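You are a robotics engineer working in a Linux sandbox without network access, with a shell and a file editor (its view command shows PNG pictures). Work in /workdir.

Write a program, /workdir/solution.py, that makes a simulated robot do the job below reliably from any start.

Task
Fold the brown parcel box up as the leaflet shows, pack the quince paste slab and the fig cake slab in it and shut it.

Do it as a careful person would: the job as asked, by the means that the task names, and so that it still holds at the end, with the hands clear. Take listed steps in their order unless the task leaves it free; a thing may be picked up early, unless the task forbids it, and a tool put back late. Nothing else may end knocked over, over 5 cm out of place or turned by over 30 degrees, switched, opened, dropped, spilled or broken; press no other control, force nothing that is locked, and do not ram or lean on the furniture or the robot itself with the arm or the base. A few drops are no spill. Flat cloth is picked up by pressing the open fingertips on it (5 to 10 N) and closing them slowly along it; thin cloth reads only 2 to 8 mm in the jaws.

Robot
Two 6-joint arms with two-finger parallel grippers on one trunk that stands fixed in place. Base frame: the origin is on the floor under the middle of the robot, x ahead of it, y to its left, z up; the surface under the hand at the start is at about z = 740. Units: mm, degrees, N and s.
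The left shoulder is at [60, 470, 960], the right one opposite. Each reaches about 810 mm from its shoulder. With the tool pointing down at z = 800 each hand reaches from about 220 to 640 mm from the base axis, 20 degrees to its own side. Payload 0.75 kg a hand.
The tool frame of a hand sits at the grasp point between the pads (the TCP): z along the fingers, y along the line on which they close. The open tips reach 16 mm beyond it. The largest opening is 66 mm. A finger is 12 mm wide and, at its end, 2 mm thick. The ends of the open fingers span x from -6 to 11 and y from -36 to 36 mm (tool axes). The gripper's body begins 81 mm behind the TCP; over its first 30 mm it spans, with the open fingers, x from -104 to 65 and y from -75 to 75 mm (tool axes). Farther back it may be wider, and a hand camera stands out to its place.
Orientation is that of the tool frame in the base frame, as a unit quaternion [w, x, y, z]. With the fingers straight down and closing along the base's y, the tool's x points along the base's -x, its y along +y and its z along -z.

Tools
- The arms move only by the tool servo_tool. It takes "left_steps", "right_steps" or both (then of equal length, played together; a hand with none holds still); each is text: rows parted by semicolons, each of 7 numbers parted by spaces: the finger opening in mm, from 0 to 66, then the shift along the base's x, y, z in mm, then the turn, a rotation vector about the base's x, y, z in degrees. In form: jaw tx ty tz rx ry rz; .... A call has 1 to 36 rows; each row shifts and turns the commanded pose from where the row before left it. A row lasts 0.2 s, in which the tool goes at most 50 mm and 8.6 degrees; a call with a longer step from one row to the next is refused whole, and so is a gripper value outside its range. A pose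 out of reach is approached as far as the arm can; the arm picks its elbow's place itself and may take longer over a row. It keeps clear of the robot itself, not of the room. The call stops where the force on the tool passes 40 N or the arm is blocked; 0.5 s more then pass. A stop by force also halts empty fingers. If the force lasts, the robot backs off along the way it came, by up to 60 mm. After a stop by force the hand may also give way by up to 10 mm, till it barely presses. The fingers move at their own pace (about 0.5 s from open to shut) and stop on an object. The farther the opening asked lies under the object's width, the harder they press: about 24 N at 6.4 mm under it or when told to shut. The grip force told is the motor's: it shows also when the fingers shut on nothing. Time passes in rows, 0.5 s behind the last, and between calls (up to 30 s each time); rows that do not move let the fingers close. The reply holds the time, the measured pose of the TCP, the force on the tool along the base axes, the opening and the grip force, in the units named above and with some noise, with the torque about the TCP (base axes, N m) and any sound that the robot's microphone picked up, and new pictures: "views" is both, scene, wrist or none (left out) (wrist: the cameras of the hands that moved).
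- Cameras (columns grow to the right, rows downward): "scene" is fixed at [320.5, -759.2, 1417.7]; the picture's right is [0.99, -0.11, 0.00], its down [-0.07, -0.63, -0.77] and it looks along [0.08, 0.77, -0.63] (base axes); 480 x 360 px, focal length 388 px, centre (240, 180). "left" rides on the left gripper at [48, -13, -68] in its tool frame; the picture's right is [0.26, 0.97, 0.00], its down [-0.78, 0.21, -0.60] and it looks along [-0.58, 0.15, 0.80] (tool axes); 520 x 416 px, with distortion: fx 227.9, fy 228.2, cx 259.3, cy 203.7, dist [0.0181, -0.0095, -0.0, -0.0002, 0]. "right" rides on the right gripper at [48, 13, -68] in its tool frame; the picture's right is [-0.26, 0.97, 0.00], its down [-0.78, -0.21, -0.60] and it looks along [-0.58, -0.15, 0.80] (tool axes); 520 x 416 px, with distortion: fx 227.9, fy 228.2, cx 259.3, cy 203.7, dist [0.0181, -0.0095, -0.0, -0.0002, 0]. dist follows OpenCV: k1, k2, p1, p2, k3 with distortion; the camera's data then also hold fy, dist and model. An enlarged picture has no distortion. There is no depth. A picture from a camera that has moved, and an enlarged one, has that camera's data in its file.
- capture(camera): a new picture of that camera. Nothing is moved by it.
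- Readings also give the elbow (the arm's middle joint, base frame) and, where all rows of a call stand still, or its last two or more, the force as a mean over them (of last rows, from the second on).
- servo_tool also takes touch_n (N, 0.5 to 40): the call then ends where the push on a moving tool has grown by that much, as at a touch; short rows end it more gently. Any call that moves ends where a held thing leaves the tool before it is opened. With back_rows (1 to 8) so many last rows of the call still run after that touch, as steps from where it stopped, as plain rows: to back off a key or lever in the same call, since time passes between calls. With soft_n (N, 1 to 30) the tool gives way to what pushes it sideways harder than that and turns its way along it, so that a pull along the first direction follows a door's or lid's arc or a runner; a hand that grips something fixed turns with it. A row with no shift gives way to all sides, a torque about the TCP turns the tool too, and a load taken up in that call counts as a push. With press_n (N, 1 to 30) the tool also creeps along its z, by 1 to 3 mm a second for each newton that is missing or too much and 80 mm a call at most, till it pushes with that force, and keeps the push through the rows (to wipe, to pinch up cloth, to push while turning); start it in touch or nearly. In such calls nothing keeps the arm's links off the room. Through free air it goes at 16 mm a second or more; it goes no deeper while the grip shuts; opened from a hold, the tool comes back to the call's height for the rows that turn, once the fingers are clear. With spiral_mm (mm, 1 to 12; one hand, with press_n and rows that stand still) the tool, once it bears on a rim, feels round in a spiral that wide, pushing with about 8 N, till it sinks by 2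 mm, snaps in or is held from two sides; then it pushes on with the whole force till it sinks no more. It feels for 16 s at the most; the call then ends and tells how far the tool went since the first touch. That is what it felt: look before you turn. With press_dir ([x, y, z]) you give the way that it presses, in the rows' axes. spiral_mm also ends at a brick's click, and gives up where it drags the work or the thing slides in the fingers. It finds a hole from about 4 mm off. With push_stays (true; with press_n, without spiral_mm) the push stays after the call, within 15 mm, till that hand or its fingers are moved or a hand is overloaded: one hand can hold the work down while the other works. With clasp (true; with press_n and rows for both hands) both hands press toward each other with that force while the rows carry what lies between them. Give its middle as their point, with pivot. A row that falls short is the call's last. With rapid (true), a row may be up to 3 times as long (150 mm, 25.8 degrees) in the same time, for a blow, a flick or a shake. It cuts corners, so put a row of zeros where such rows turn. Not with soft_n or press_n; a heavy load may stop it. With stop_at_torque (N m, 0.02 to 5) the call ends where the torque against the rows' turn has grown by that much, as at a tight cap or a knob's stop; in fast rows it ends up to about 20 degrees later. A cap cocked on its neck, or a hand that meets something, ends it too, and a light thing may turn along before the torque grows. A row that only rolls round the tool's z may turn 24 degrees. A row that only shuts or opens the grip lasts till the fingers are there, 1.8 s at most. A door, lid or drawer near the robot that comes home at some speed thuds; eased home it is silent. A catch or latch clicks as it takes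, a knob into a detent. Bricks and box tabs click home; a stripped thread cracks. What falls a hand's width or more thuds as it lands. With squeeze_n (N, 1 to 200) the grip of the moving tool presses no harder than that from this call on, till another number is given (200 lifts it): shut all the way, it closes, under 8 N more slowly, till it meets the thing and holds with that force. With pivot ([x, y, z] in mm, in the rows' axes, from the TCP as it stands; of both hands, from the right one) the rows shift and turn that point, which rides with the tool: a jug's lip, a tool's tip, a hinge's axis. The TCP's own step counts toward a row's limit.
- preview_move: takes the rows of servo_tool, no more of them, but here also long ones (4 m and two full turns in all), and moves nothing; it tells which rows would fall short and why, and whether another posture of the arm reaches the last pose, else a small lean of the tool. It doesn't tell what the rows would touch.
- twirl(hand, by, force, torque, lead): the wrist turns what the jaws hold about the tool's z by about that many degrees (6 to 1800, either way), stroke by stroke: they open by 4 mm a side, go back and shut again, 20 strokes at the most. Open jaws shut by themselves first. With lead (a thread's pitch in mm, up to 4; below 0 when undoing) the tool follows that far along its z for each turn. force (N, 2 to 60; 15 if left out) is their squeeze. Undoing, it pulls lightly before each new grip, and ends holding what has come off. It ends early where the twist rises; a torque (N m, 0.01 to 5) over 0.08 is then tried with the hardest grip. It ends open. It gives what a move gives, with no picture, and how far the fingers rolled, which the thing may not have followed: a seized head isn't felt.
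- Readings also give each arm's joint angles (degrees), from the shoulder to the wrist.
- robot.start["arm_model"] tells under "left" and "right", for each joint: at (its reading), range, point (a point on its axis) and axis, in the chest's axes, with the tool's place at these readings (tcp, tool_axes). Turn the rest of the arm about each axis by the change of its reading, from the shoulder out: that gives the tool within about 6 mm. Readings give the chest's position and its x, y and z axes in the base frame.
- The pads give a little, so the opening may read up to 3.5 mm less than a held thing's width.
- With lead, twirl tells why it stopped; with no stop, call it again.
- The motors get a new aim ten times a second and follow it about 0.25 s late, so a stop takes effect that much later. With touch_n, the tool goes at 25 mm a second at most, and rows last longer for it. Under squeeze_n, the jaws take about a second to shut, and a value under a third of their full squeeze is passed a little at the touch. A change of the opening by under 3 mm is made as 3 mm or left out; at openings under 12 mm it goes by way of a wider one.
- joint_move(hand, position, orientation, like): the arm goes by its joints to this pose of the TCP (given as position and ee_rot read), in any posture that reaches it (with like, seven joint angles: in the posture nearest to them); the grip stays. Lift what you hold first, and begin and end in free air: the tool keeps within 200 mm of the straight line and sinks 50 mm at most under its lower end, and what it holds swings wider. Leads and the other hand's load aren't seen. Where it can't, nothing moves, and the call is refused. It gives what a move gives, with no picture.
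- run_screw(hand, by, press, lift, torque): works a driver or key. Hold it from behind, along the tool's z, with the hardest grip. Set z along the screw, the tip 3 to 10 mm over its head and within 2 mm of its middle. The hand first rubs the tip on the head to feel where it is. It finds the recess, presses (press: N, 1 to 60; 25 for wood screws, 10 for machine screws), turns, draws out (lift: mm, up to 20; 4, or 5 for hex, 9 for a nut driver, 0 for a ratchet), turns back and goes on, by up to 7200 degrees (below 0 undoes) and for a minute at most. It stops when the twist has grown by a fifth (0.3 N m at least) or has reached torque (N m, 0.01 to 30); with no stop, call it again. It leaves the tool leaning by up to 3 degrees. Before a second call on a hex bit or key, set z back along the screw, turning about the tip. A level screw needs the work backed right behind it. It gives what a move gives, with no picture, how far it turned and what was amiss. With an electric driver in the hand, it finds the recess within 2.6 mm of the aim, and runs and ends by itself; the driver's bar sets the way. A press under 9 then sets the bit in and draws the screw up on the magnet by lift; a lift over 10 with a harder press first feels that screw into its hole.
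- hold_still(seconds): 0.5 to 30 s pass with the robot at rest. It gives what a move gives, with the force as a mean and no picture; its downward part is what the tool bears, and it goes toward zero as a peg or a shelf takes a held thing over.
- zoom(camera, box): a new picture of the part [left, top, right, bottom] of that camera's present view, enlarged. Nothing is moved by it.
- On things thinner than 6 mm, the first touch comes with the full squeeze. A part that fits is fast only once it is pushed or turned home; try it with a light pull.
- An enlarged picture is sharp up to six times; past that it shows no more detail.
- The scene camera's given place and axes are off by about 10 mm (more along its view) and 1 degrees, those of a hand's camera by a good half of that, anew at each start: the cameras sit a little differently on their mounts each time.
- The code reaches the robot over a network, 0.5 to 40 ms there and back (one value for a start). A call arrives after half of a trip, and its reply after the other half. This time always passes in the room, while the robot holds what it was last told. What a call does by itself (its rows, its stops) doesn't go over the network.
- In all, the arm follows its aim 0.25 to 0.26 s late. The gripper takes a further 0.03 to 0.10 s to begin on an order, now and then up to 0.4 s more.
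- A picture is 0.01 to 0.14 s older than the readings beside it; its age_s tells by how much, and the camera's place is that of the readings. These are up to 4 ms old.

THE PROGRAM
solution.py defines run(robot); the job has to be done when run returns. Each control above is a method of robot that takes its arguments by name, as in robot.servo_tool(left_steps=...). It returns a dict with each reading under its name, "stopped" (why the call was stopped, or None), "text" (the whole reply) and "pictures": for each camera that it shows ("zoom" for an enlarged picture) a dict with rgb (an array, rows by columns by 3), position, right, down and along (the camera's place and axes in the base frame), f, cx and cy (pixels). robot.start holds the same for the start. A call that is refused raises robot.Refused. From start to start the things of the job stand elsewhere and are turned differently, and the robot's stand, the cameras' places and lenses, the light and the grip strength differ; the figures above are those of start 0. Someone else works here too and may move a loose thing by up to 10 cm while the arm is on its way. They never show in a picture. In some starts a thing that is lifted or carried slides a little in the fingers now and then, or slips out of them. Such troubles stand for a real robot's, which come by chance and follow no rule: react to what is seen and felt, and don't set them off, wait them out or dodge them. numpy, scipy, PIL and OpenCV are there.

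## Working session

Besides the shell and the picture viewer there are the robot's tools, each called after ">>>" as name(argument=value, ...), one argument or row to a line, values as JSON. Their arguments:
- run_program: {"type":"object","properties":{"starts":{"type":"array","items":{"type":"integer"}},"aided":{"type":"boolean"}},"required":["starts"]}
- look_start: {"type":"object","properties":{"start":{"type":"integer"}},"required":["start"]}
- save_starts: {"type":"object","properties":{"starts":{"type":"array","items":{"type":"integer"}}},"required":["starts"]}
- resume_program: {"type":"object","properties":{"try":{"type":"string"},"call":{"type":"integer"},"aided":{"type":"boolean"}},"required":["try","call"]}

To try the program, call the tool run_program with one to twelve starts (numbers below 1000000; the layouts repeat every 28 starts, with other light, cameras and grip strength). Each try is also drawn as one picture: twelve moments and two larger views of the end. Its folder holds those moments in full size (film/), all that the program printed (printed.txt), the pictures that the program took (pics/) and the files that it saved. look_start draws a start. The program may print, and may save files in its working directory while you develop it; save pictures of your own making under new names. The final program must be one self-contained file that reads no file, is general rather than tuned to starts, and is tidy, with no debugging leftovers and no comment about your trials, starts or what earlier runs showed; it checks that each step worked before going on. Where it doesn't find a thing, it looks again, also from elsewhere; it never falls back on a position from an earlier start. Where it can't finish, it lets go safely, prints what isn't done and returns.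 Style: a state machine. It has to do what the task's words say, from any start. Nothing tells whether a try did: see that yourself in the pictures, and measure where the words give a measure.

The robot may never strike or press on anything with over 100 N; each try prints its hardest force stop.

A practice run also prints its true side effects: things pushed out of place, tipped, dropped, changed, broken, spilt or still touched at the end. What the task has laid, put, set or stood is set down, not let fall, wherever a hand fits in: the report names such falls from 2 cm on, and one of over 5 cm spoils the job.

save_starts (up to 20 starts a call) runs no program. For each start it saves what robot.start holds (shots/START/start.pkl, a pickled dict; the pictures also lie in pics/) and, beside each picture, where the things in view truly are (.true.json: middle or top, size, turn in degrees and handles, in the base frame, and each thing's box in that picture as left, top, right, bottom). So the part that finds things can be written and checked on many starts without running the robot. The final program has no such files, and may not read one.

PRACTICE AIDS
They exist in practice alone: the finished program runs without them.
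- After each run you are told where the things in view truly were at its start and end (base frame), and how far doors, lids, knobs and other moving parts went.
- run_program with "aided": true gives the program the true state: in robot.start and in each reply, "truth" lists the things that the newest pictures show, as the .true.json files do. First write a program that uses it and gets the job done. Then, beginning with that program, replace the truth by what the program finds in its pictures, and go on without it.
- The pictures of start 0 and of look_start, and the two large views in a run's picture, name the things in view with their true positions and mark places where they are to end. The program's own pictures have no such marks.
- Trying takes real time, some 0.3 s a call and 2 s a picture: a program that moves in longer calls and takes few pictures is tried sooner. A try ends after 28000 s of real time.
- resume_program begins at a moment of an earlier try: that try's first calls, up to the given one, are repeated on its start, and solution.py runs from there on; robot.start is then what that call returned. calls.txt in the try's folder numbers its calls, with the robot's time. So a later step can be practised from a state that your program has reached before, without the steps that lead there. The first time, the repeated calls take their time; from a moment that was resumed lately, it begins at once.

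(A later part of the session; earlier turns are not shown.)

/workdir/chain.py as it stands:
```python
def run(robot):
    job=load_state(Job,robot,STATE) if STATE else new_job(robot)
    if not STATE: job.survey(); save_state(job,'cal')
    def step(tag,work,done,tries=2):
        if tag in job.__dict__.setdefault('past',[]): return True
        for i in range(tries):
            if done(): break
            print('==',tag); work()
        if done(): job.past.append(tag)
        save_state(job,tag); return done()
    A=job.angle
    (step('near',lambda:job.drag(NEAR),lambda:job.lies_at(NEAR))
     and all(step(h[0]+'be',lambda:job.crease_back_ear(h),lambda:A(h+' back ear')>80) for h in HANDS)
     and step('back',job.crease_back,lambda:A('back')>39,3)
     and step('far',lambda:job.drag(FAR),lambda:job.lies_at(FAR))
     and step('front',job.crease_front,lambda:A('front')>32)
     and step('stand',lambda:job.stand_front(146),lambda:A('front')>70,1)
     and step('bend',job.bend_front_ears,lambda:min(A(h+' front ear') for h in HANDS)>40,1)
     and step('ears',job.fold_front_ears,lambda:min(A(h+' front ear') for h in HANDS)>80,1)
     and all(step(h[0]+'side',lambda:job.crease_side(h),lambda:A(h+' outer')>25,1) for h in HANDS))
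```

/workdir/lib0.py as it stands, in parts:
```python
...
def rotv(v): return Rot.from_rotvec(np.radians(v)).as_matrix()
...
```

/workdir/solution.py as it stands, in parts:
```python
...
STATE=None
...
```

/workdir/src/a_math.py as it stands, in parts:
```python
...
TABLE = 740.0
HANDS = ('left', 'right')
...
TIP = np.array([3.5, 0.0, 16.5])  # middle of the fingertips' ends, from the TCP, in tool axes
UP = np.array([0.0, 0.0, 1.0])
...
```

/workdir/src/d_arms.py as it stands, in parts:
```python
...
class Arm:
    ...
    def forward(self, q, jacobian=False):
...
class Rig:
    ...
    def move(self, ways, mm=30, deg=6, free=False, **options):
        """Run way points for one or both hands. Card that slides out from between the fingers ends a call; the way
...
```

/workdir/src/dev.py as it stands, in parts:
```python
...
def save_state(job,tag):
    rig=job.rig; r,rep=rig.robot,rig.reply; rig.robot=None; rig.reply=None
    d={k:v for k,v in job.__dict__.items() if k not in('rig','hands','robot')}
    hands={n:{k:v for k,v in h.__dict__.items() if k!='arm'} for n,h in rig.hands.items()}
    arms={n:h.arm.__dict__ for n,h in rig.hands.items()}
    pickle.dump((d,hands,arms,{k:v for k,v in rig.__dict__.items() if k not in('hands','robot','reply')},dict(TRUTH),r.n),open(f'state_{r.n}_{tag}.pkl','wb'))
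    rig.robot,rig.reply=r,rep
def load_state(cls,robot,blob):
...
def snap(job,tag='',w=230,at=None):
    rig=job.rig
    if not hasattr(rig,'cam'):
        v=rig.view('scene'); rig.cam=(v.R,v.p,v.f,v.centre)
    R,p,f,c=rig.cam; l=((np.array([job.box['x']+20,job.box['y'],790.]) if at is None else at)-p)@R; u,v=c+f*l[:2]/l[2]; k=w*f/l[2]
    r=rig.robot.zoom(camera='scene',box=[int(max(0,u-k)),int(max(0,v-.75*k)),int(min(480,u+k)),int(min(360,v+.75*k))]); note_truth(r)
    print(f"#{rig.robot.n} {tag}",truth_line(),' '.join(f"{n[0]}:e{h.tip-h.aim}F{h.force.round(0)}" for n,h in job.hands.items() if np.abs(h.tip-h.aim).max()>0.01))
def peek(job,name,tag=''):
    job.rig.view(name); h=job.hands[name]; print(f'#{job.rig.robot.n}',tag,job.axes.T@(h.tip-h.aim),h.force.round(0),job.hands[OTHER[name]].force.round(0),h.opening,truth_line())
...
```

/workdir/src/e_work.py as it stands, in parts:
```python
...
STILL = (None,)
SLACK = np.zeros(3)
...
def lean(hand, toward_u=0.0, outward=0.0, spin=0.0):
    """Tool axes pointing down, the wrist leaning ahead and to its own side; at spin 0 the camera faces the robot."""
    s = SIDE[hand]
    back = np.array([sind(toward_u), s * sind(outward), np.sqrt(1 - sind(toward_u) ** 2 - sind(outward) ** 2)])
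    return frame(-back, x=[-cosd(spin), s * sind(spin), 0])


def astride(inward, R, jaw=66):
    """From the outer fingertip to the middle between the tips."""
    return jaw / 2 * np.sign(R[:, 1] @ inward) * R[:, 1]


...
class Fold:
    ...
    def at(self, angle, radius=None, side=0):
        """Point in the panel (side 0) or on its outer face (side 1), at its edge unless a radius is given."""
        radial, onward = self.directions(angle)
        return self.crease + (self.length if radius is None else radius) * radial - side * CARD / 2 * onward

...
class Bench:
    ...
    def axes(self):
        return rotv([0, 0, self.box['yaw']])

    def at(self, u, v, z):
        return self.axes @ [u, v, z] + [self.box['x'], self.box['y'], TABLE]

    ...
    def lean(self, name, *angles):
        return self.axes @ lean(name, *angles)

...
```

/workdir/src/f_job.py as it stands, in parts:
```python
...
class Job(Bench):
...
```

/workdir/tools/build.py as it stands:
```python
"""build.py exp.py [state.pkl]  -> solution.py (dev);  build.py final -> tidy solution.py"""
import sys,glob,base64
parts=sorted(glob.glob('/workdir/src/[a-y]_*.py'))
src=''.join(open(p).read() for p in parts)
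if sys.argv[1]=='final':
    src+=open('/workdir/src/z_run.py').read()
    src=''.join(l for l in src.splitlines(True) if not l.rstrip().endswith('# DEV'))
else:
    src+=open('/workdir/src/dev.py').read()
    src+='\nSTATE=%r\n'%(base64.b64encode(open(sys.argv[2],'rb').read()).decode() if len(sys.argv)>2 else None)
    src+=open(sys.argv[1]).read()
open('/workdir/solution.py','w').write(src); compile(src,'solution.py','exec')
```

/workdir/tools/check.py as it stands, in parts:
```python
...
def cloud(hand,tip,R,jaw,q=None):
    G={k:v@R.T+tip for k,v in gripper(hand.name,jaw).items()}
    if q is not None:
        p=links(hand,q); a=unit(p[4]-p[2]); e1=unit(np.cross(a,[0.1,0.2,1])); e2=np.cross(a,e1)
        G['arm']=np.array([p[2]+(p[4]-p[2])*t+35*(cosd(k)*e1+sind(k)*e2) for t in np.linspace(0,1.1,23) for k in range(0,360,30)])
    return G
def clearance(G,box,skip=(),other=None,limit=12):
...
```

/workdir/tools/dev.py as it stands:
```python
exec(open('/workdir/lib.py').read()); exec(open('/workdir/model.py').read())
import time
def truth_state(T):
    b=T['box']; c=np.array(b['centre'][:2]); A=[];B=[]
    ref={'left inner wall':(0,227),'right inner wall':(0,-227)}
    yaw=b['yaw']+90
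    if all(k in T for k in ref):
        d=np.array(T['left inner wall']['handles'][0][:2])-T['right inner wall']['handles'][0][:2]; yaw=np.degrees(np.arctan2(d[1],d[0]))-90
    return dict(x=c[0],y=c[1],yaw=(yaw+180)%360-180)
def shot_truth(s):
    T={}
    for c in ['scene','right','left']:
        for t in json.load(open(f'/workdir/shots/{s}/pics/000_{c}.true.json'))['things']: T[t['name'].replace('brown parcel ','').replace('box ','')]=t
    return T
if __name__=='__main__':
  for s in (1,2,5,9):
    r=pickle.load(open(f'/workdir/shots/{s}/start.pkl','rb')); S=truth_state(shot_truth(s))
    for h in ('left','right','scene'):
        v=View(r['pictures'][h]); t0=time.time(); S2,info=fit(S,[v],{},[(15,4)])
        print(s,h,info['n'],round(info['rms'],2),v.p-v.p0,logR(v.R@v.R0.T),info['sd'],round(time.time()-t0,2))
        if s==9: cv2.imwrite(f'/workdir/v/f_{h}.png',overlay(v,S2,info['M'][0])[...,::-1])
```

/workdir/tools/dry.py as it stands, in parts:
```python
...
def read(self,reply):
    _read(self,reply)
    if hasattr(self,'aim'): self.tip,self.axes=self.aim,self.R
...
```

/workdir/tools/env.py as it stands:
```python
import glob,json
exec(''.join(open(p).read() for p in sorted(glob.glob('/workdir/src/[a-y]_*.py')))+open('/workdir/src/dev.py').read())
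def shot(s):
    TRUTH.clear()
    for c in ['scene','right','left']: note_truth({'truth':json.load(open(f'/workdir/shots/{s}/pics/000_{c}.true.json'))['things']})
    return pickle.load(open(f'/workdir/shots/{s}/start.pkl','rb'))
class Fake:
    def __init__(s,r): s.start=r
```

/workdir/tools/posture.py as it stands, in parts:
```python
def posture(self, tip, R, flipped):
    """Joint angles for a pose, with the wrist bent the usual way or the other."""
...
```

>>> resume_program(
  try="082_start0",
  call=210,
  aided=true,
)

```text
start 0: the program ran to its end; ended at 361 s after 10 calls; force stops 0; side effects: none; picture: runs/083_start0/film.png
truly, at the start (base frame, mm): brown parcel box middle [331.0, 38.0, 741.0], turned -89.0 degrees; quince paste slab middle [463.0, 295.0, 750.0], turned -106.0 degrees; brown parcel box inside top [335.0, 38.0, 743.0], turned -89.0 degrees; fig cake slab middle [377.0, -335.0, 750.0], turned -114.0 degrees; brown parcel box left back ear middle [416.0, 160.0, 741.0], turned to 0.0 degrees (shut 90.0, open 0.0); brown parcel box right wall top middle [334.0, -129.0, 741.0], turned to 0.0 degrees (shut 90.0, open 0.0); brown parcel box right inner wall middle [335.0, -164.0, 741.0], turned to 0.0 degrees (shut 90.0, open 0.0); brown parcel box left wall top middle [327.0, 205.0, 741.0], turned to 0.0 degrees (shut 90.0, open 0.0); brown parcel box left inner wall middle [326.0, 240.0, 741.0], turned to 0.0 degrees (shut 90.0, open 0.0); brown parcel box right outer wall middle [334.0, -93.0, 741.0], turned to -0.0 degrees (shut 90.0, open 0.0); brown parcel box left outer wall middle [328.0, 169.0, 741.0], turned to -0.0 degrees (shut 90.0, open 0.0); brown parcel box right front ear middle [246.0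, -84.0, 741.0], turned to -0.0 degrees (shut 90.0, open 0.0); brown parcel box left lid wing middle [505.0, 153.0, 741.0], turned to 0.0 degrees (shut 90.0, open 0.0); brown parcel box right back ear middle [421.0, -80.0, 741.0], turned to 0.0 degrees (shut 90.0, open 0.0); brown parcel box left front ear middle [241.0, 156.0, 741.0], turned to -0.0 degrees (shut 90.0, open 0.0); brown parcel box back wall middle [420.0, 40.0, 741.0], turned to -0.0 degrees (shut 90.0, open 0.0)
truly, at the end (base frame, mm): brown parcel box middle [336.0, -27.0, 776.0], turned -88.0 degrees; quince paste slab middle [463.0, 295.0, 750.0], turned -106.0 degrees; brown parcel box inside top [340.0, -27.0, 775.0], turned -88.0 degrees; fig cake slab middle [377.0, -335.0, 750.0], turned -114.0 degrees; brown parcel box right front ear middle [329.0, -122.0, 832.0], turned to 90.0 degrees (shut 90.0, open 0.0); brown parcel box left front ear middle [321.0, 68.0, 831.0], turned to 89.2 degrees (shut 90.0, open 0.0); brown parcel box left wall top middle [363.0, 114.0, 818.0], turned to 51.3 degrees (shut 90.0, open 0.0); brown parcel box left inner wall middle [373.0, 84.0, 830.0], turned to 57.4 degrees (shut 90.0, open 0.0); brown parcel box left outer wall middle [346.0, 93.0, 795.0], turned to 49.2 degrees (shut 90.0, open 0.0); brown parcel box right inner wall middle [345.0, -229.0, 777.0], turned to -0.0 degrees (shut 90.0, open 0.0); brown parcel box right wall top middle [343.0, -194.0, 777.0], turned to 0.1 degrees (shut 90.0, open 0.0); brown parcel box right outer wall middle [342.0, -158.0, 777.0], turned to 0.5 degrees (shut 90.0, open 0.0); brown parcel box front wall middle [302.0, -28.0, 841.0], turned to 71.5 degrees (shut 90.0, open 0.0); brown parcel box left back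 ear middle [408.0, 71.0, 767.0], turned to 90.1 degrees (shut 90.0, open 0.0); brown parcel box right back ear middle [416.0, -119.0, 767.0], turned to 89.6 degrees (shut 90.0, open 0.0); brown parcel box left lid wing middle [497.0, 90.0, 742.0], turned to 0.1 degrees (shut 90.0, open 0.0)
truly, parts that move: brown parcel box left back ear turns from 90 (shut) to 0 (open) degrees: 0 at the start, 0 to 91.4 on the way, 90.1 at the end; brown parcel box right wall top turns from 90 (shut) to 0 (open) degrees: 0 at the start, 0 to 0.1 on the way, 0.1 at the end; brown parcel box right inner wall turns from 90 (shut) to 0 (open) degrees: 0 at the start, 0 to 0 on the way, -0 at the end; brown parcel box left wall top turns from 90 (shut) to 0 (open) degrees: 0 at the start, 0 to 95.2 on the way, 51.3 at the end; brown parcel box left inner wall turns from 90 (shut) to 0 (open) degrees: 0 at the start, 0 to 110.9 on the way, 57.4 at the end; brown parcel box right outer wall turns from 90 (shut) to 0 (open) degrees: -0 at the start, -0 to 1.1 on the way, 0.5 at the end; brown parcel box left outer wall turns from 90 (shut) to 0 (open) degrees: -0 at the start, -0 to 90.4 on the way, 49.2 at the end; brown parcel box right front ear turns from 90 (shut) to 0 (open) degrees: -0 at the start, -0 to 92.6 on the way, 90 at the end
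#212 out [-1.9  6.1 -9.3] [-0.  1. -3.] [-3. -0. 22.] 35.6 T[327,-29,742 y4 t1] front=87 lbe=87 lfe=89 li=59 lo=57 lt=53 rbe=93 rfe=89
#215 pressed [ 1.2 -0.2 -1.3] [ 2. -3. 22.] [-2. -1. 21.] 0.0 T[327,-29,741 y4 t0] front=87 lbe=91 lfe=89 li=68 lo=50 lt=51 rbe=92 rfe=88
  truth T[336,-27,776 y2 t37] back=86 front=72 lbe=90 lfe=89 li=57 lo=49 lt=51 rbe=90 rfe=90
```

```bash
cd /workdir
cat > exp.py <<'EOF'
def run(robot):
    job=load_state(Job,robot,STATE); rig=job.rig; R,L=job.hands['right'],job.hands['left']
    p=L.tip.copy(); U=job.axes[:,0]; p[2]=TABLE+24
    rig.move({'left':[(L.tip,None,0),STILL]},squeeze_n=5)
    rig.move({'left':[(p+55*U,job.lean('left',-39,0,180),0),STILL]},mm=5,deg=4,squeeze_n=5); peek(job,'left','slid')
    save_state(job,'slid')
    for i in range(8):
        rig.move({'left':[(L.aim-5*UP,),STILL]},mm=3); peek(job,'left',f'z{L.tip[2]-TABLE:.1f} {np.degrees(np.arccos(-L.axes[2,2])):.1f}')
        if rig.reply.get('heard'): break
    snap(job,'end',130)
EOF
python3 tools/build.py exp.py runs/082_start0/state_*_pinch.pkl;  python3 tools/dry.py | grep -v '^ \.'
```

```text
39 rows
```

>>> resume_program(
  try="082_start0",
  call=210,
  aided=true,
)

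```text
start 0: the program ran to its end; ended at 356 s after 21 calls; force stops 0; side effects: sweet box left side is still touched; sweet box left inner is still touched; sweet box front is still touched; sweet box right front ear is still touched; sweet box right back ear is still touched; picture: runs/084_start0/film.png
truly, at the start (base frame, mm): brown parcel box middle [331.0, 38.0, 741.0], turned -89.0 degrees; quince paste slab middle [463.0, 295.0, 750.0], turned -106.0 degrees; brown parcel box inside top [335.0, 38.0, 743.0], turned -89.0 degrees; fig cake slab middle [377.0, -335.0, 750.0], turned -114.0 degrees; brown parcel box left back ear middle [416.0, 160.0, 741.0], turned to 0.0 degrees (shut 90.0, open 0.0); brown parcel box right wall top middle [334.0, -129.0, 741.0], turned to 0.0 degrees (shut 90.0, open 0.0); brown parcel box right inner wall middle [335.0, -164.0, 741.0], turned to 0.0 degrees (shut 90.0, open 0.0); brown parcel box left wall top middle [327.0, 205.0, 741.0], turned to 0.0 degrees (shut 90.0, open 0.0); brown parcel box left inner wall middle [326.0, 240.0, 741.0], turned to 0.0 degrees (shut 90.0, open 0.0); brown parcel box right outer wall middle [334.0, -93.0, 741.0], turned to -0.0 degrees (shut 90.0, open 0.0); brown parcel box left outer wall middle [328.0, 169.0, 741.0], turned to -0.0 degrees (shut 90.0, open 0.0); brown parcel box right front ear middle [246.0, -84.0, 741.0], turned to -0.0 degrees (shut 90.0, open 0.0); brown parcel box left lid wing middle [505.0, 153.0, 741.0], turned to 0.0 degrees (shut 90.0, open 0.0); brown parcel box right back ear middle [421.0, -80.0, 741.0], turned to 0.0 degrees (shut 90.0, open 0.0); brown parcel box left front ear middle [241.0, 156.0, 741.0], turned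 to -0.0 degrees (shut 90.0, open 0.0); brown parcel box back wall middle [420.0, 40.0, 741.0], turned to -0.0 degrees (shut 90.0, open 0.0)
truly, at the end (base frame, mm): brown parcel box middle [335.0, -28.0, 742.0], turned -91.0 degrees; quince paste slab middle [463.0, 295.0, 750.0], turned -106.0 degrees; brown parcel box inside top [339.0, -28.0, 743.0], turned -91.0 degrees; fig cake slab middle [377.0, -335.0, 750.0], turned -114.0 degrees; brown parcel box left front ear middle [303.0, 67.0, 775.0], turned to 89.5 degrees (shut 90.0, open 0.0); brown parcel box left outer wall middle [336.0, 70.0, 775.0], turned to 89.8 degrees (shut 90.0, open 0.0); brown parcel box left inner wall middle [336.0, 64.0, 777.0], turned to 104.3 degrees (shut 90.0, open 0.0); brown parcel box left wall top middle [336.0, 67.0, 808.0], turned to 75.9 degrees (shut 90.0, open 0.0); brown parcel box right front ear middle [301.0, -125.0, 774.0], turned to 85.6 degrees (shut 90.0, open 0.0); brown parcel box right back ear middle [368.0, -123.0, 775.0], turned to 92.1 degrees (shut 90.0, open 0.0); brown parcel box left back ear middle [370.0, 66.0, 776.0], turned to 89.5 degrees (shut 90.0, open 0.0); brown parcel box right outer wall middle [333.0, -159.0, 741.0], turned to 0.3 degrees (shut 90.0, open 0.0); brown parcel box right lid wing middle [400.0, -141.0, 861.0], turned to 0.0 degrees (shut 90.0, open 0.0); brown parcel box right wall top middle [333.0, -195.0, 742.0], turned to 0.1 degrees (shut 90.0, open 0.0); brown parcel box front wall middle [277.0, -27.0, 774.0], turned to 87.1 degrees (shut 90.0, open 0.0); brown parcel box back wall middle [394.0, -29.0, 775.0], turned to 85.4 degrees (shut 90.0, open 0.0)
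truly, parts that move: brown parcel box left back ear turns from 90 (shut) to 0 (open) degrees: 0 at the start, 0 to 89.6 on the way, 89.5 at the end; brown parcel box right wall top turns from 90 (shut) to 0 (open) degrees: 0 at the start, 0 to 0.1 on the way, 0.1 at the end; brown parcel box right inner wall turns from 90 (shut) to 0 (open) degrees: 0 at the start, 0 to 0 on the way, 0 at the end; brown parcel box left wall top turns from 90 (shut) to 0 (open) degrees: 0 at the start, 0 to 75.9 on the way, 75.9 at the end; brown parcel box left inner wall turns from 90 (shut) to 0 (open) degrees: 0 at the start, 0 to 110.9 on the way, 104.3 at the end; brown parcel box right outer wall turns from 90 (shut) to 0 (open) degrees: -0 at the start, -0 to 0.3 on the way, 0.3 at the end; brown parcel box left outer wall turns from 90 (shut) to 0 (open) degrees: -0 at the start, -0 to 90 on the way, 89.8 at the end; brown parcel box right front ear turns from 90 (shut) to 0 (open) degrees: -0 at the start, -0 to 88.5 on the way, 85.6 at the end
NOTE  ["left hand out of reach, approached as far as the arm can=row 8 (row 8: the arm would meet the robot's body; short by 4.0 mm and 3.0 degrees)"]
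#213 slid [-27.7   0.6  -6.1] [ 1. -6. 11.] [-2. -0. 23.] 9.9 T[335,-28,742 y-1 t0] back=85 front=87 lbe=90 lfe=90 li=104 lo=90 lt=76 rbe=92 rfe=86
NOTE  ["left hand out of reach, approached as far as the arm can=row 1 (row 1: the arm would meet the robot's body; short by 3.0 mm and 1.0 degrees)"]
#215 z18.0 21.9 [-27.2   0.6  -1. ] [ 2. -3. 11.] [-2. -1. 24.] 9.7 T[335,-28,742 y-1 t0] back=85 front=87 lbe=90 lfe=90 li=104 lo=90 lt=76 rbe=92 rfe=86
#217 z18.2 22.0 [-26.9   0.5   4.2] [ 2. -4. 11.] [-2. -1. 23.] 9.7 T[335,-28,742 y-1 t0] back=85 front=87 lbe=90 lfe=90 li=104 lo=90 lt=76 rbe=92 rfe=86
#219 z18.2 22.0 [-26.9   0.5   9.2] [ 2. -4. 11.] [-1. -1. 22.] 9.7 T[335,-28,742 y-1 t0] back=85 front=87 lbe=90 lfe=90 li=104 lo=90 lt=76 rbe=92 rfe=86
#221 z18.2 22.0 [-26.8   0.5  14.2] [ 1. -3. 11.] [-2. -1. 23.] 9.7 T[335,-28,742 y-1 t0] back=85 front=87 lbe=90 lfe=90 li=104 lo=90 lt=76 rbe=92 rfe=86
#223 z18.2 22.0 [-26.8   0.6  19.2] [ 2. -4. 11.] [-1. -1. 23.] 9.7 T[335,-28,742 y-1 t0] back=85 front=87 lbe=90 lfe=90 li=104 lo=90 lt=76 rbe=92 rfe=86
NOTE  ["left hand out of reach, approached as far as the arm can=row 1 (row 1: the arm would meet the robot's body; short by 3.0 mm and 0.0 degrees)"]
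#225 z18.2 22.0 [-26.8   0.6  24.2] [ 2. -3. 10.] [-1. -1. 23.] 9.7 T[335,-28,742 y-1 t0] back=85 front=87 lbe=90 lfe=90 li=104 lo=90 lt=76 rbe=92 rfe=86
#227 z18.2 22.0 [-26.8   0.6  29.2] [ 2. -3. 11.] [-2. -1. 23.] 9.7 T[335,-28,742 y-1 t0] back=85 front=87 lbe=90 lfe=90 li=104 lo=90 lt=76 rbe=92 rfe=86
#229 z18.2 22.0 [-26.7   0.6  34.2] [ 3. -3. 11.] [-1. -1. 23.] 9.7 T[335,-28,742 y-1 t0] back=85 front=87 lbe=90 lfe=90 li=104 lo=90 lt=76 rbe=92 rfe=86
#231 end T[335,-28,742 y-1 t0] back=85 front=87 lbe=90 lfe=90 li=104 lo=90 lt=76 rbe=92 rfe=86 l:e[-26.7  -1.3  34.2]F[ 3. -3. 11.] r:e[-0.2 -0.  -1.2]F[-1. -1. 23.]
```

```bash
cd /workdir && cat tools/posture.py; cat > /tmp/c.py <<'EOF'
exec(open('/workdir/tools/check.py').read())
job=Job(Fake(shot(0))); 
job.box={'x':385,'y':0,'yaw':0,'back':86,'front':87,**{f'{h} {w} ear':88 for h in HANDS for w in('front','back')}}
l=job.hands['left']
def pose(u,v,z,tilt,th,jaw,finger=1):
    R=lean('left',0,tilt,180)@rotv([0,th,0]); 
    return job.at(u,v,z)+finger*astride(np.array([0,-1,0.]),R,jaw),R,jaw
print(pose(0,0,0,0,30,0)[1])
for th0 in (22,30):
  print(th0)
  for a in ((28,215,75,20,th0,24,-1),(28,165,100,20,th0,45,-1),(28,100,113,20,th0,66,-1),(28,134,83,24,th0,66),(28,115,62,26,th0,66),(28,99,56,26,th0,54),(28,99.5,38,21,th0+3,53),(28,99.7,29,15,th0+6,43),(28,99.7,17,4,33,28),(28,99.7,11,0,34,28),(28,99.7,11,0,43,9)):
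    tip,R,jaw=pose(*a); q=l.posture(tip,R,False); p,Q=l.arm.forward(q)
    print(a,q.round(0),round(np.linalg.norm(p+Q@TIP-tip),1),clearance(cloud(l,tip,R,jaw,q),job.box,skip=('left outer','left back ear','left front ear','base')))
EOF
python3 /tmp/c.py
```

```text
def posture(self, tip, R, flipped):
    """Joint angles for a pose, with the wrist bent the usual way or the other."""
    best = (np.inf, None)
    for roll in (-130, -45, 45, 130):
        for twist in (-120, 0, 120):
            seed = np.array([35, 30, 110, roll, -50 if flipped else 50, twist], float)
            q, miss = self.arm.inverse(tip - R @ TIP, R, seed)
            best = min(best, (miss + 100 * ((q[4] < 0) != flipped), q), key=lambda pair: pair[0])
            if best[0] < 0.1:
                return best[1]
    return best[1]

Hand.posture=posture
[[ 0.9  0.   0.5]
 [ 0.  -1.   0. ]
 [ 0.5  0.  -0.9]]
22
(28, 215, 75, 20, 22, 24, -1) [  33.   15.  127.   21.    9. -163.] 0.0 
(28, 165, 100, 20, 22, 45, -1) [  39.   15.  121.    3.   15. -140.] 0.0 
(28, 100, 113, 20, 22, 66, -1) [  45.   19.  112.   -7.   20. -125.] 0.0 
(28, 134, 83, 24, 22, 66) [  47.   22.  110.   -3.   17. -126.] 0.0 
(28, 115, 62, 26, 22, 66) [  48.   26.  108.   -2.   12. -126.] 0.0 cam/lw:8
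(28, 99, 56, 26, 22, 54) [  49.   28.  106.   -4.   12. -122.] 0.0 cam/lw:5
(28, 99.5, 38, 21, 25, 53) [ 52.  31. 105. -31.  15. -96.] 0.0 cam/lw:9
(28, 99.7, 29, 15, 28, 43) [ 54.  34. 103. -45.  21. -83.] 0.0 
(28, 99.7, 17, 4, 33, 28) [ 58.  39.  98. -53.  33. -77.] 0.0 
(28, 99.7, 11, 0, 34, 28) [ 59.  41.  96. -53.  37. -79.] 0.0 body/front:7 f+/table:8 f-/table:8
(28, 99.7, 11, 0, 43, 9) [ 62.  42. 101. -73.  39. -58.] 0.0 rail/front:3 body/front:4 f+/table:8 f-/table:8 f+/front:10 block/table:11
30
(28, 215, 75, 20, 30, 24, -1) [  37.   15.  131. -115.    4.  -24.] 0.0 
(28, 165, 100, 20, 30, 45, -1) [ 42.  15. 125. -52.   9. -82.] 0.0 
(28, 100, 113, 20, 30, 66, -1) [ 49.  19. 116. -43.  15. -87.] 0.0 
(28, 134, 83, 24, 30, 66) [ 50.  22. 113. -48.  12. -79.] 0.0 
(28, 115, 62, 26, 30, 66) [ 51.  26. 111. -63.  10. -62.] 0.0 
(28, 99, 56, 26, 30, 54) [ 52.  28. 109. -65.  10. -59.] 0.0 
(28, 99.5, 38, 21, 33, 53) [ 55.  32. 107. -73.  17. -52.] 0.0 
(28, 99.7, 29, 15, 36, 43) [ 57.  35. 105. -73.  24. -53.] 0.0 
(28, 99.7, 17, 4, 33, 28) [ 58.  39.  98. -53.  33. -77.] 0.0 
(28, 99.7, 11, 0, 34, 28) [ 59.  41.  96. -53.  37. -79.] 0.0 body/front:7 f+/table:8 f-/table:8
(28, 99.7, 11, 0, 43, 9) [ 62.  42. 101. -73.  39. -58.] 0.0 rail/front:3 body/front:4 f+/table:8 f-/table:8 f+/front:10 block/table:11
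```

```bash
cd /workdir && cat > exp.py <<'EOF'
def run(robot):
    job=load_state(Job,robot,STATE); rig=job.rig; R,L=job.hands['right'],job.hands['left']
    name='left'; s=1
    tip=L.tip.copy(); corner=np.r_[tip[:2],TABLE+67]+job.axes@[0,s*4.5,0]
    rig.move({name:[(tip,job.lean(name,0,0,180),0,-14*UP),STILL]}); peek(job,name,f'push z{L.tip[2]-TABLE:.1f}')
    for t in (6,10,14,18):
        Q=rotv(job.axes[:,0]*s*t)
        rig.move({name:[(corner+Q@(tip-corner-job.axes@[0,s*max(0,t-5)*0.48,0]),Q@job.lean(name,0,0,180)),STILL]},deg=2); peek(job,name,f't{t} z{L.tip[2]-TABLE:.1f} {np.degrees(np.arccos(-L.axes[2,2])):.1f}')
        if rig.reply.get('heard'): break
    save_state(job,'tilted')
    rig.move({name:[(tip,job.lean(name,0,0,180),36,SLACK),STILL,STILL]}); peek(job,name,'open')
EOF
python3 tools/build.py exp.py runs/082_start0/state_*_pinch.pkl;  python3 tools/dry.py | grep -v '^ \.'; python3 -c "
exec(open('tools/env.py').read())
print(rotv([10,0,0])@[0,0,1])"
```

```text
27 rows
[ 0.  -0.2  1. ]
```

>>> resume_program(
  try="082_start0",
  call=210,
  aided=true,
)

```text
start 0: the program ran to its end; ended at 350 s after 6 calls; force stops 0; side effects: sweet box is still touched; sweet box right front ear is still touched; sweet box right back ear is still touched; picture: runs/085_start0/film.png
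truly, at the start (base frame, mm): brown parcel box middle [331.0, 38.0, 741.0], turned -89.0 degrees; quince paste slab middle [463.0, 295.0, 750.0], turned -106.0 degrees; brown parcel box inside top [335.0, 38.0, 743.0], turned -89.0 degrees; fig cake slab middle [377.0, -335.0, 750.0], turned -114.0 degrees; brown parcel box left back ear middle [416.0, 160.0, 741.0], turned to 0.0 degrees (shut 90.0, open 0.0); brown parcel box right wall top middle [334.0, -129.0, 741.0], turned to 0.0 degrees (shut 90.0, open 0.0); brown parcel box right inner wall middle [335.0, -164.0, 741.0], turned to 0.0 degrees (shut 90.0, open 0.0); brown parcel box left wall top middle [327.0, 205.0, 741.0], turned to 0.0 degrees (shut 90.0, open 0.0); brown parcel box left inner wall middle [326.0, 240.0, 741.0], turned to 0.0 degrees (shut 90.0, open 0.0); brown parcel box right outer wall middle [334.0, -93.0, 741.0], turned to -0.0 degrees (shut 90.0, open 0.0); brown parcel box left outer wall middle [328.0, 169.0, 741.0], turned to -0.0 degrees (shut 90.0, open 0.0); brown parcel box right front ear middle [246.0, -84.0, 741.0], turned to -0.0 degrees (shut 90.0, open 0.0); brown parcel box left lid wing middle [505.0, 153.0, 741.0], turned to 0.0 degrees (shut 90.0, open 0.0); brown parcel box right back ear middle [421.0, -80.0, 741.0], turned to 0.0 degrees (shut 90.0, open 0.0); brown parcel box left front ear middle [241.0, 156.0, 741.0], turned to -0.0 degrees (shut 90.0, open 0.0); brown parcel box back wall middle [420.0, 40.0, 741.0], turned to -0.0 degrees (shut 90.0, open 0.0)
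truly, at the end (base frame, mm): brown parcel box middle [327.0, -29.0, 741.0], turned -86.0 degrees; quince paste slab middle [463.0, 295.0, 750.0], turned -106.0 degrees; brown parcel box inside top [331.0, -29.0, 743.0], turned -86.0 degrees; fig cake slab middle [377.0, -335.0, 750.0], turned -114.0 degrees; brown parcel box left front ear middle [288.0, 64.0, 774.0], turned to 89.5 degrees (shut 90.0, open 0.0); brown parcel box left outer wall middle [321.0, 69.0, 774.0], turned to 89.6 degrees (shut 90.0, open 0.0); brown parcel box left inner wall middle [321.0, 62.0, 776.0], turned to 99.4 degrees (shut 90.0, open 0.0); brown parcel box right back ear middle [367.0, -121.0, 774.0], turned to 92.0 degrees (shut 90.0, open 0.0); brown parcel box right front ear middle [300.0, -127.0, 774.0], turned to 88.0 degrees (shut 90.0, open 0.0); brown parcel box left wall top middle [321.0, 66.0, 807.0], turned to 79.9 degrees (shut 90.0, open 0.0); brown parcel box left back ear middle [355.0, 68.0, 774.0], turned to 89.5 degrees (shut 90.0, open 0.0); brown parcel box right outer wall middle [335.0, -160.0, 742.0], turned to 0.0 degrees (shut 90.0, open 0.0); brown parcel box right lid wing middle [399.0, -136.0, 861.0], turned to 0.0 degrees (shut 90.0, open 0.0); brown parcel box right wall top middle [337.0, -196.0, 742.0], turned to 0.1 degrees (shut 90.0, open 0.0); brown parcel box front wall middle [269.0, -33.0, 774.0], turned to 87.5 degrees (shut 90.0, open 0.0); brown parcel box back wall middle [386.0, -25.0, 774.0], turned to 85.7 degrees (shut 90.0, open 0.0)
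truly, parts that move: brown parcel box left back ear turns from 90 (shut) to 0 (open) degrees: 0 at the start, 0 to 89.9 on the way, 89.5 at the end; brown parcel box right wall top turns from 90 (shut) to 0 (open) degrees: 0 at the start, 0 to 0.1 on the way, 0.1 at the end; brown parcel box right inner wall turns from 90 (shut) to 0 (open) degrees: 0 at the start, 0 to 0 on the way, 0 at the end; brown parcel box left wall top turns from 90 (shut) to 0 (open) degrees: 0 at the start, 0 to 80 on the way, 79.9 at the end; brown parcel box left inner wall turns from 90 (shut) to 0 (open) degrees: 0 at the start, 0 to 110.9 on the way, 99.4 at the end; brown parcel box right outer wall turns from 90 (shut) to 0 (open) degrees: -0 at the start, -0 to -0 on the way, 0 at the end; brown parcel box left outer wall turns from 90 (shut) to 0 (open) degrees: -0 at the start, -0 to 90.3 on the way, 89.6 at the end; brown parcel box right front ear turns from 90 (shut) to 0 (open) degrees: -0 at the start, -0 to 88.5 on the way, 88 at the end
#212 push z12.8 [-0.1  0.4 -0.2] [-3.  2. 22.] [-2. -1. 22.] 8.3 T[327,-29,741 y4 t0] back=85 front=87 lbe=90 lfe=90 li=106 lo=90 lt=74 rbe=92 rfe=88
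NOTE  ['heard=click, click', 'SOUND heard: click, click']
#214 t6 z12.3 5.0 [ 0.  -4.4 -0.5] [ 2. -5. 16.] [-3. -1. 23.] 9.0 T[327,-29,741 y4 t0] back=85 front=87 lbe=90 lfe=90 li=100 lo=90 lt=80 rbe=92 rfe=88
#216 open [-1.1  8.4 -9.4] [ 4. -8. -2.] [-4. -2. 23.] 35.8 T[327,-29,741 y4 t0] back=86 front=88 lbe=90 lfe=90 li=99 lo=90 lt=80 rbe=92 rfe=88
```

```bash
cd /workdir && wc -l src/*.py exp.py chain.py tools/*.py && cat src/a_math.py src/b_box.py
```

```text
   57 src/a_math.py
   80 src/b_box.py
  194 src/c_vision.py
  211 src/d_arms.py
   91 src/dev.py
  202 src/e_work.py
  233 src/f_job.py
   11 exp.py
   20 chain.py
   12 tools/build.py
   89 tools/check.py
   21 tools/dev.py
   47 tools/dry.py
    8 tools/env.py
   15 tools/fric.py
   24 tools/geom.py
   13 tools/mosaic.py
   13 tools/posture.py
   16 tools/sheet.py
   16 tools/summ.py
   14 tools/t.py
 1387 total
import re

import cv2
import numpy as np
from scipy.spatial.transform import Rotation

TABLE = 740.0
HANDS = ('left', 'right')
SIDE = {'left': 1, 'right': -1}
TIP = np.array([3.5, 0.0, 16.5])  # middle of the fingertips' ends, from the TCP, in tool axes
UP = np.array([0.0, 0.0, 1.0])


def unit(v):
    v = np.asarray(v, float)
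    return v / np.linalg.norm(v)


def sind(a):
    return np.sin(np.radians(a))


def cosd(a):
    return np.cos(np.radians(a))


def rotv(v):
    """Rotation matrix of a rotation vector in degrees."""
    return cv2.Rodrigues(np.radians(np.asarray(v, float)))[0]


def log_rot(R):
    """Rotation vector, in degrees, of a rotation matrix."""
    return np.degrees(Rotation.from_matrix(R).as_rotvec())


def quat_rot(q):
    return Rotation.from_quat([q[1], q[2], q[3], q[0]]).as_matrix()


def frame(z, x=None, y=None):
    """Tool axes with the given z, and x or y as near as can be to the one given."""
    z = unit(z)
    if x is not None:
        x = unit(np.asarray(x, float) - z * np.dot(x, z))
        y = np.cross(z, x)
    else:
        y = unit(np.asarray(y, float) - z * np.dot(y, z))
        x = np.cross(y, z)
    return np.column_stack([x, y, z])


def nearest_rotation(M):
    U, _, V = np.linalg.svd(M)
    return U @ V


# ---------------------------------------------------------------- the box
# Box axes: origin under the middle of the floor panel, u toward the lid, v to the left, z up.
# A box state is a dict of x, y, yaw and the angle of each crease (0 is flat).

def mirrored(points):
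    return list(points) + [(u, -v) for u, v in points[::-1]]


def cut_blank():
    """Panel name -> (parent, point on its crease, crease axis, outline on the flat blank)."""
    panels = {
        'base': (None, None, None, mirrored([(-56.5, 98.2), (56.5, 98.2)])),
        'front': ('base', (-56.5, 0), (0, 1),
                  mirrored([(-111, 3), (-114, 8), (-121.4, 10.8), (-121.4, 95), (-56.5, 95)])),
        'back': ('base', (56.5, 0), (0, -1), mirrored([(56.5, 95), (121.6, 95)])),
        'lid': ('back', (121.6, 0), (0, -1), mirrored([(121.6, 87.6), (231.6, 87.6)])),
        'flap': ('lid', (231.4, 0), (0, -1),
                 mirrored([(231.6, 82.5), (272.4, 82.4), (282.1, 79.7), (288.3, 72.1), (290.4, 61.7)])),
    }
    ear = [(59.6, 95), (59.8, 143.5), (63.3, 146.9), (103.8, 146.8), (117.6, 122.3), (119.3, 95)]
    outer = [(-57, 98.2), (-58.3, 102), (-58.3, 163.3), (58.3, 163.3), (58.3, 102), (57, 98.2)]
    top = [(-54, 163.3), (-53.7, 170.1), (53.7, 170.1), (54, 163.3)]
    half = [(-53.7, 170.1), (-50.9, 231.8), (-40.4, 231.8), (-39, 234.6), (-20.8, 234.6), (-19.4, 231.8)]
    inner = half + [(-u, v) for u, v in half[::-1]]
    wing = [(124.4, 87.6), (126.1, 98.2), (131.1, 109.1), (140.6, 120.6), (153.8, 131.8), (170.9, 142.6),
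            (205.4, 142.8), (224.9, 87.6)]
    for side, s in SIDE.items():
        for name, parent, crease, points in (
                ('outer', 'base', 98.2, outer), ('top', side + ' outer', 163.3, top),
                ('inner', side + ' top', 170.1, inner), ('front ear', 'front', 95, [(-u, v) for u, v in ear[::-1]]),
                ('back ear', 'back', 95, ear), ('wing', 'lid', 87.2, wing)):
            panels[f'{side} {name}'] = (parent, (0, s * crease), (s, 0), [(u, s * v) for u, v in points[::s]])
    return panels


PANELS = cut_blank()
NAMES = list(PANELS)
CARD = 3.0


def placed(box):
    """Panel name -> (R, t), which carries a point of the flat blank to its place in the room."""
    out = {}
    for name, (parent, at, axis, _) in PANELS.items():
        if parent is None:
            out[name] = (rotv([0, 0, box['yaw']]), np.array([box['x'], box['y'], TABLE]))
        else:
            R, t = out[parent]
            Q = rotv(np.array([*axis, 0.0]) * box.get(name, 0))
            pivot = np.array([*at, CARD / 2])
            out[name] = (R @ Q, t + R @ (pivot - Q @ pivot))
    return out


def edge_samples(step=5.0):
    rows = []
    for i, name in enumerate(NAMES):
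        points = np.array(PANELS[name][3], float)
        for a, b in zip(points, np.roll(points, -1, 0)):
            n = int(round(np.linalg.norm(b - a) / step))
            rows += [(i, *(a + (b - a) * (j + 0.5) / n), *unit(b - a)) for j in range(n)]
    rows = np.array(rows)
    return rows[:, 0].astype(int), rows[:, 1:3], rows[:, 3:5]


EDGE_PANEL, EDGE_AT, EDGE_DIR = edge_samples()


def to_room(places, panel, points):
    R = np.array([places[n][0] for n in NAMES])[panel]
    t = np.array([places[n][1] for n in NAMES])[panel]
    return np.einsum('nij,nj->ni', R, points) + t


def outline(places, name, z):
    points = np.array(PANELS[name][3], float)
    R, t = places[name]
    return np.c_[points, np.full(len(points), z)] @ R.T + t
```

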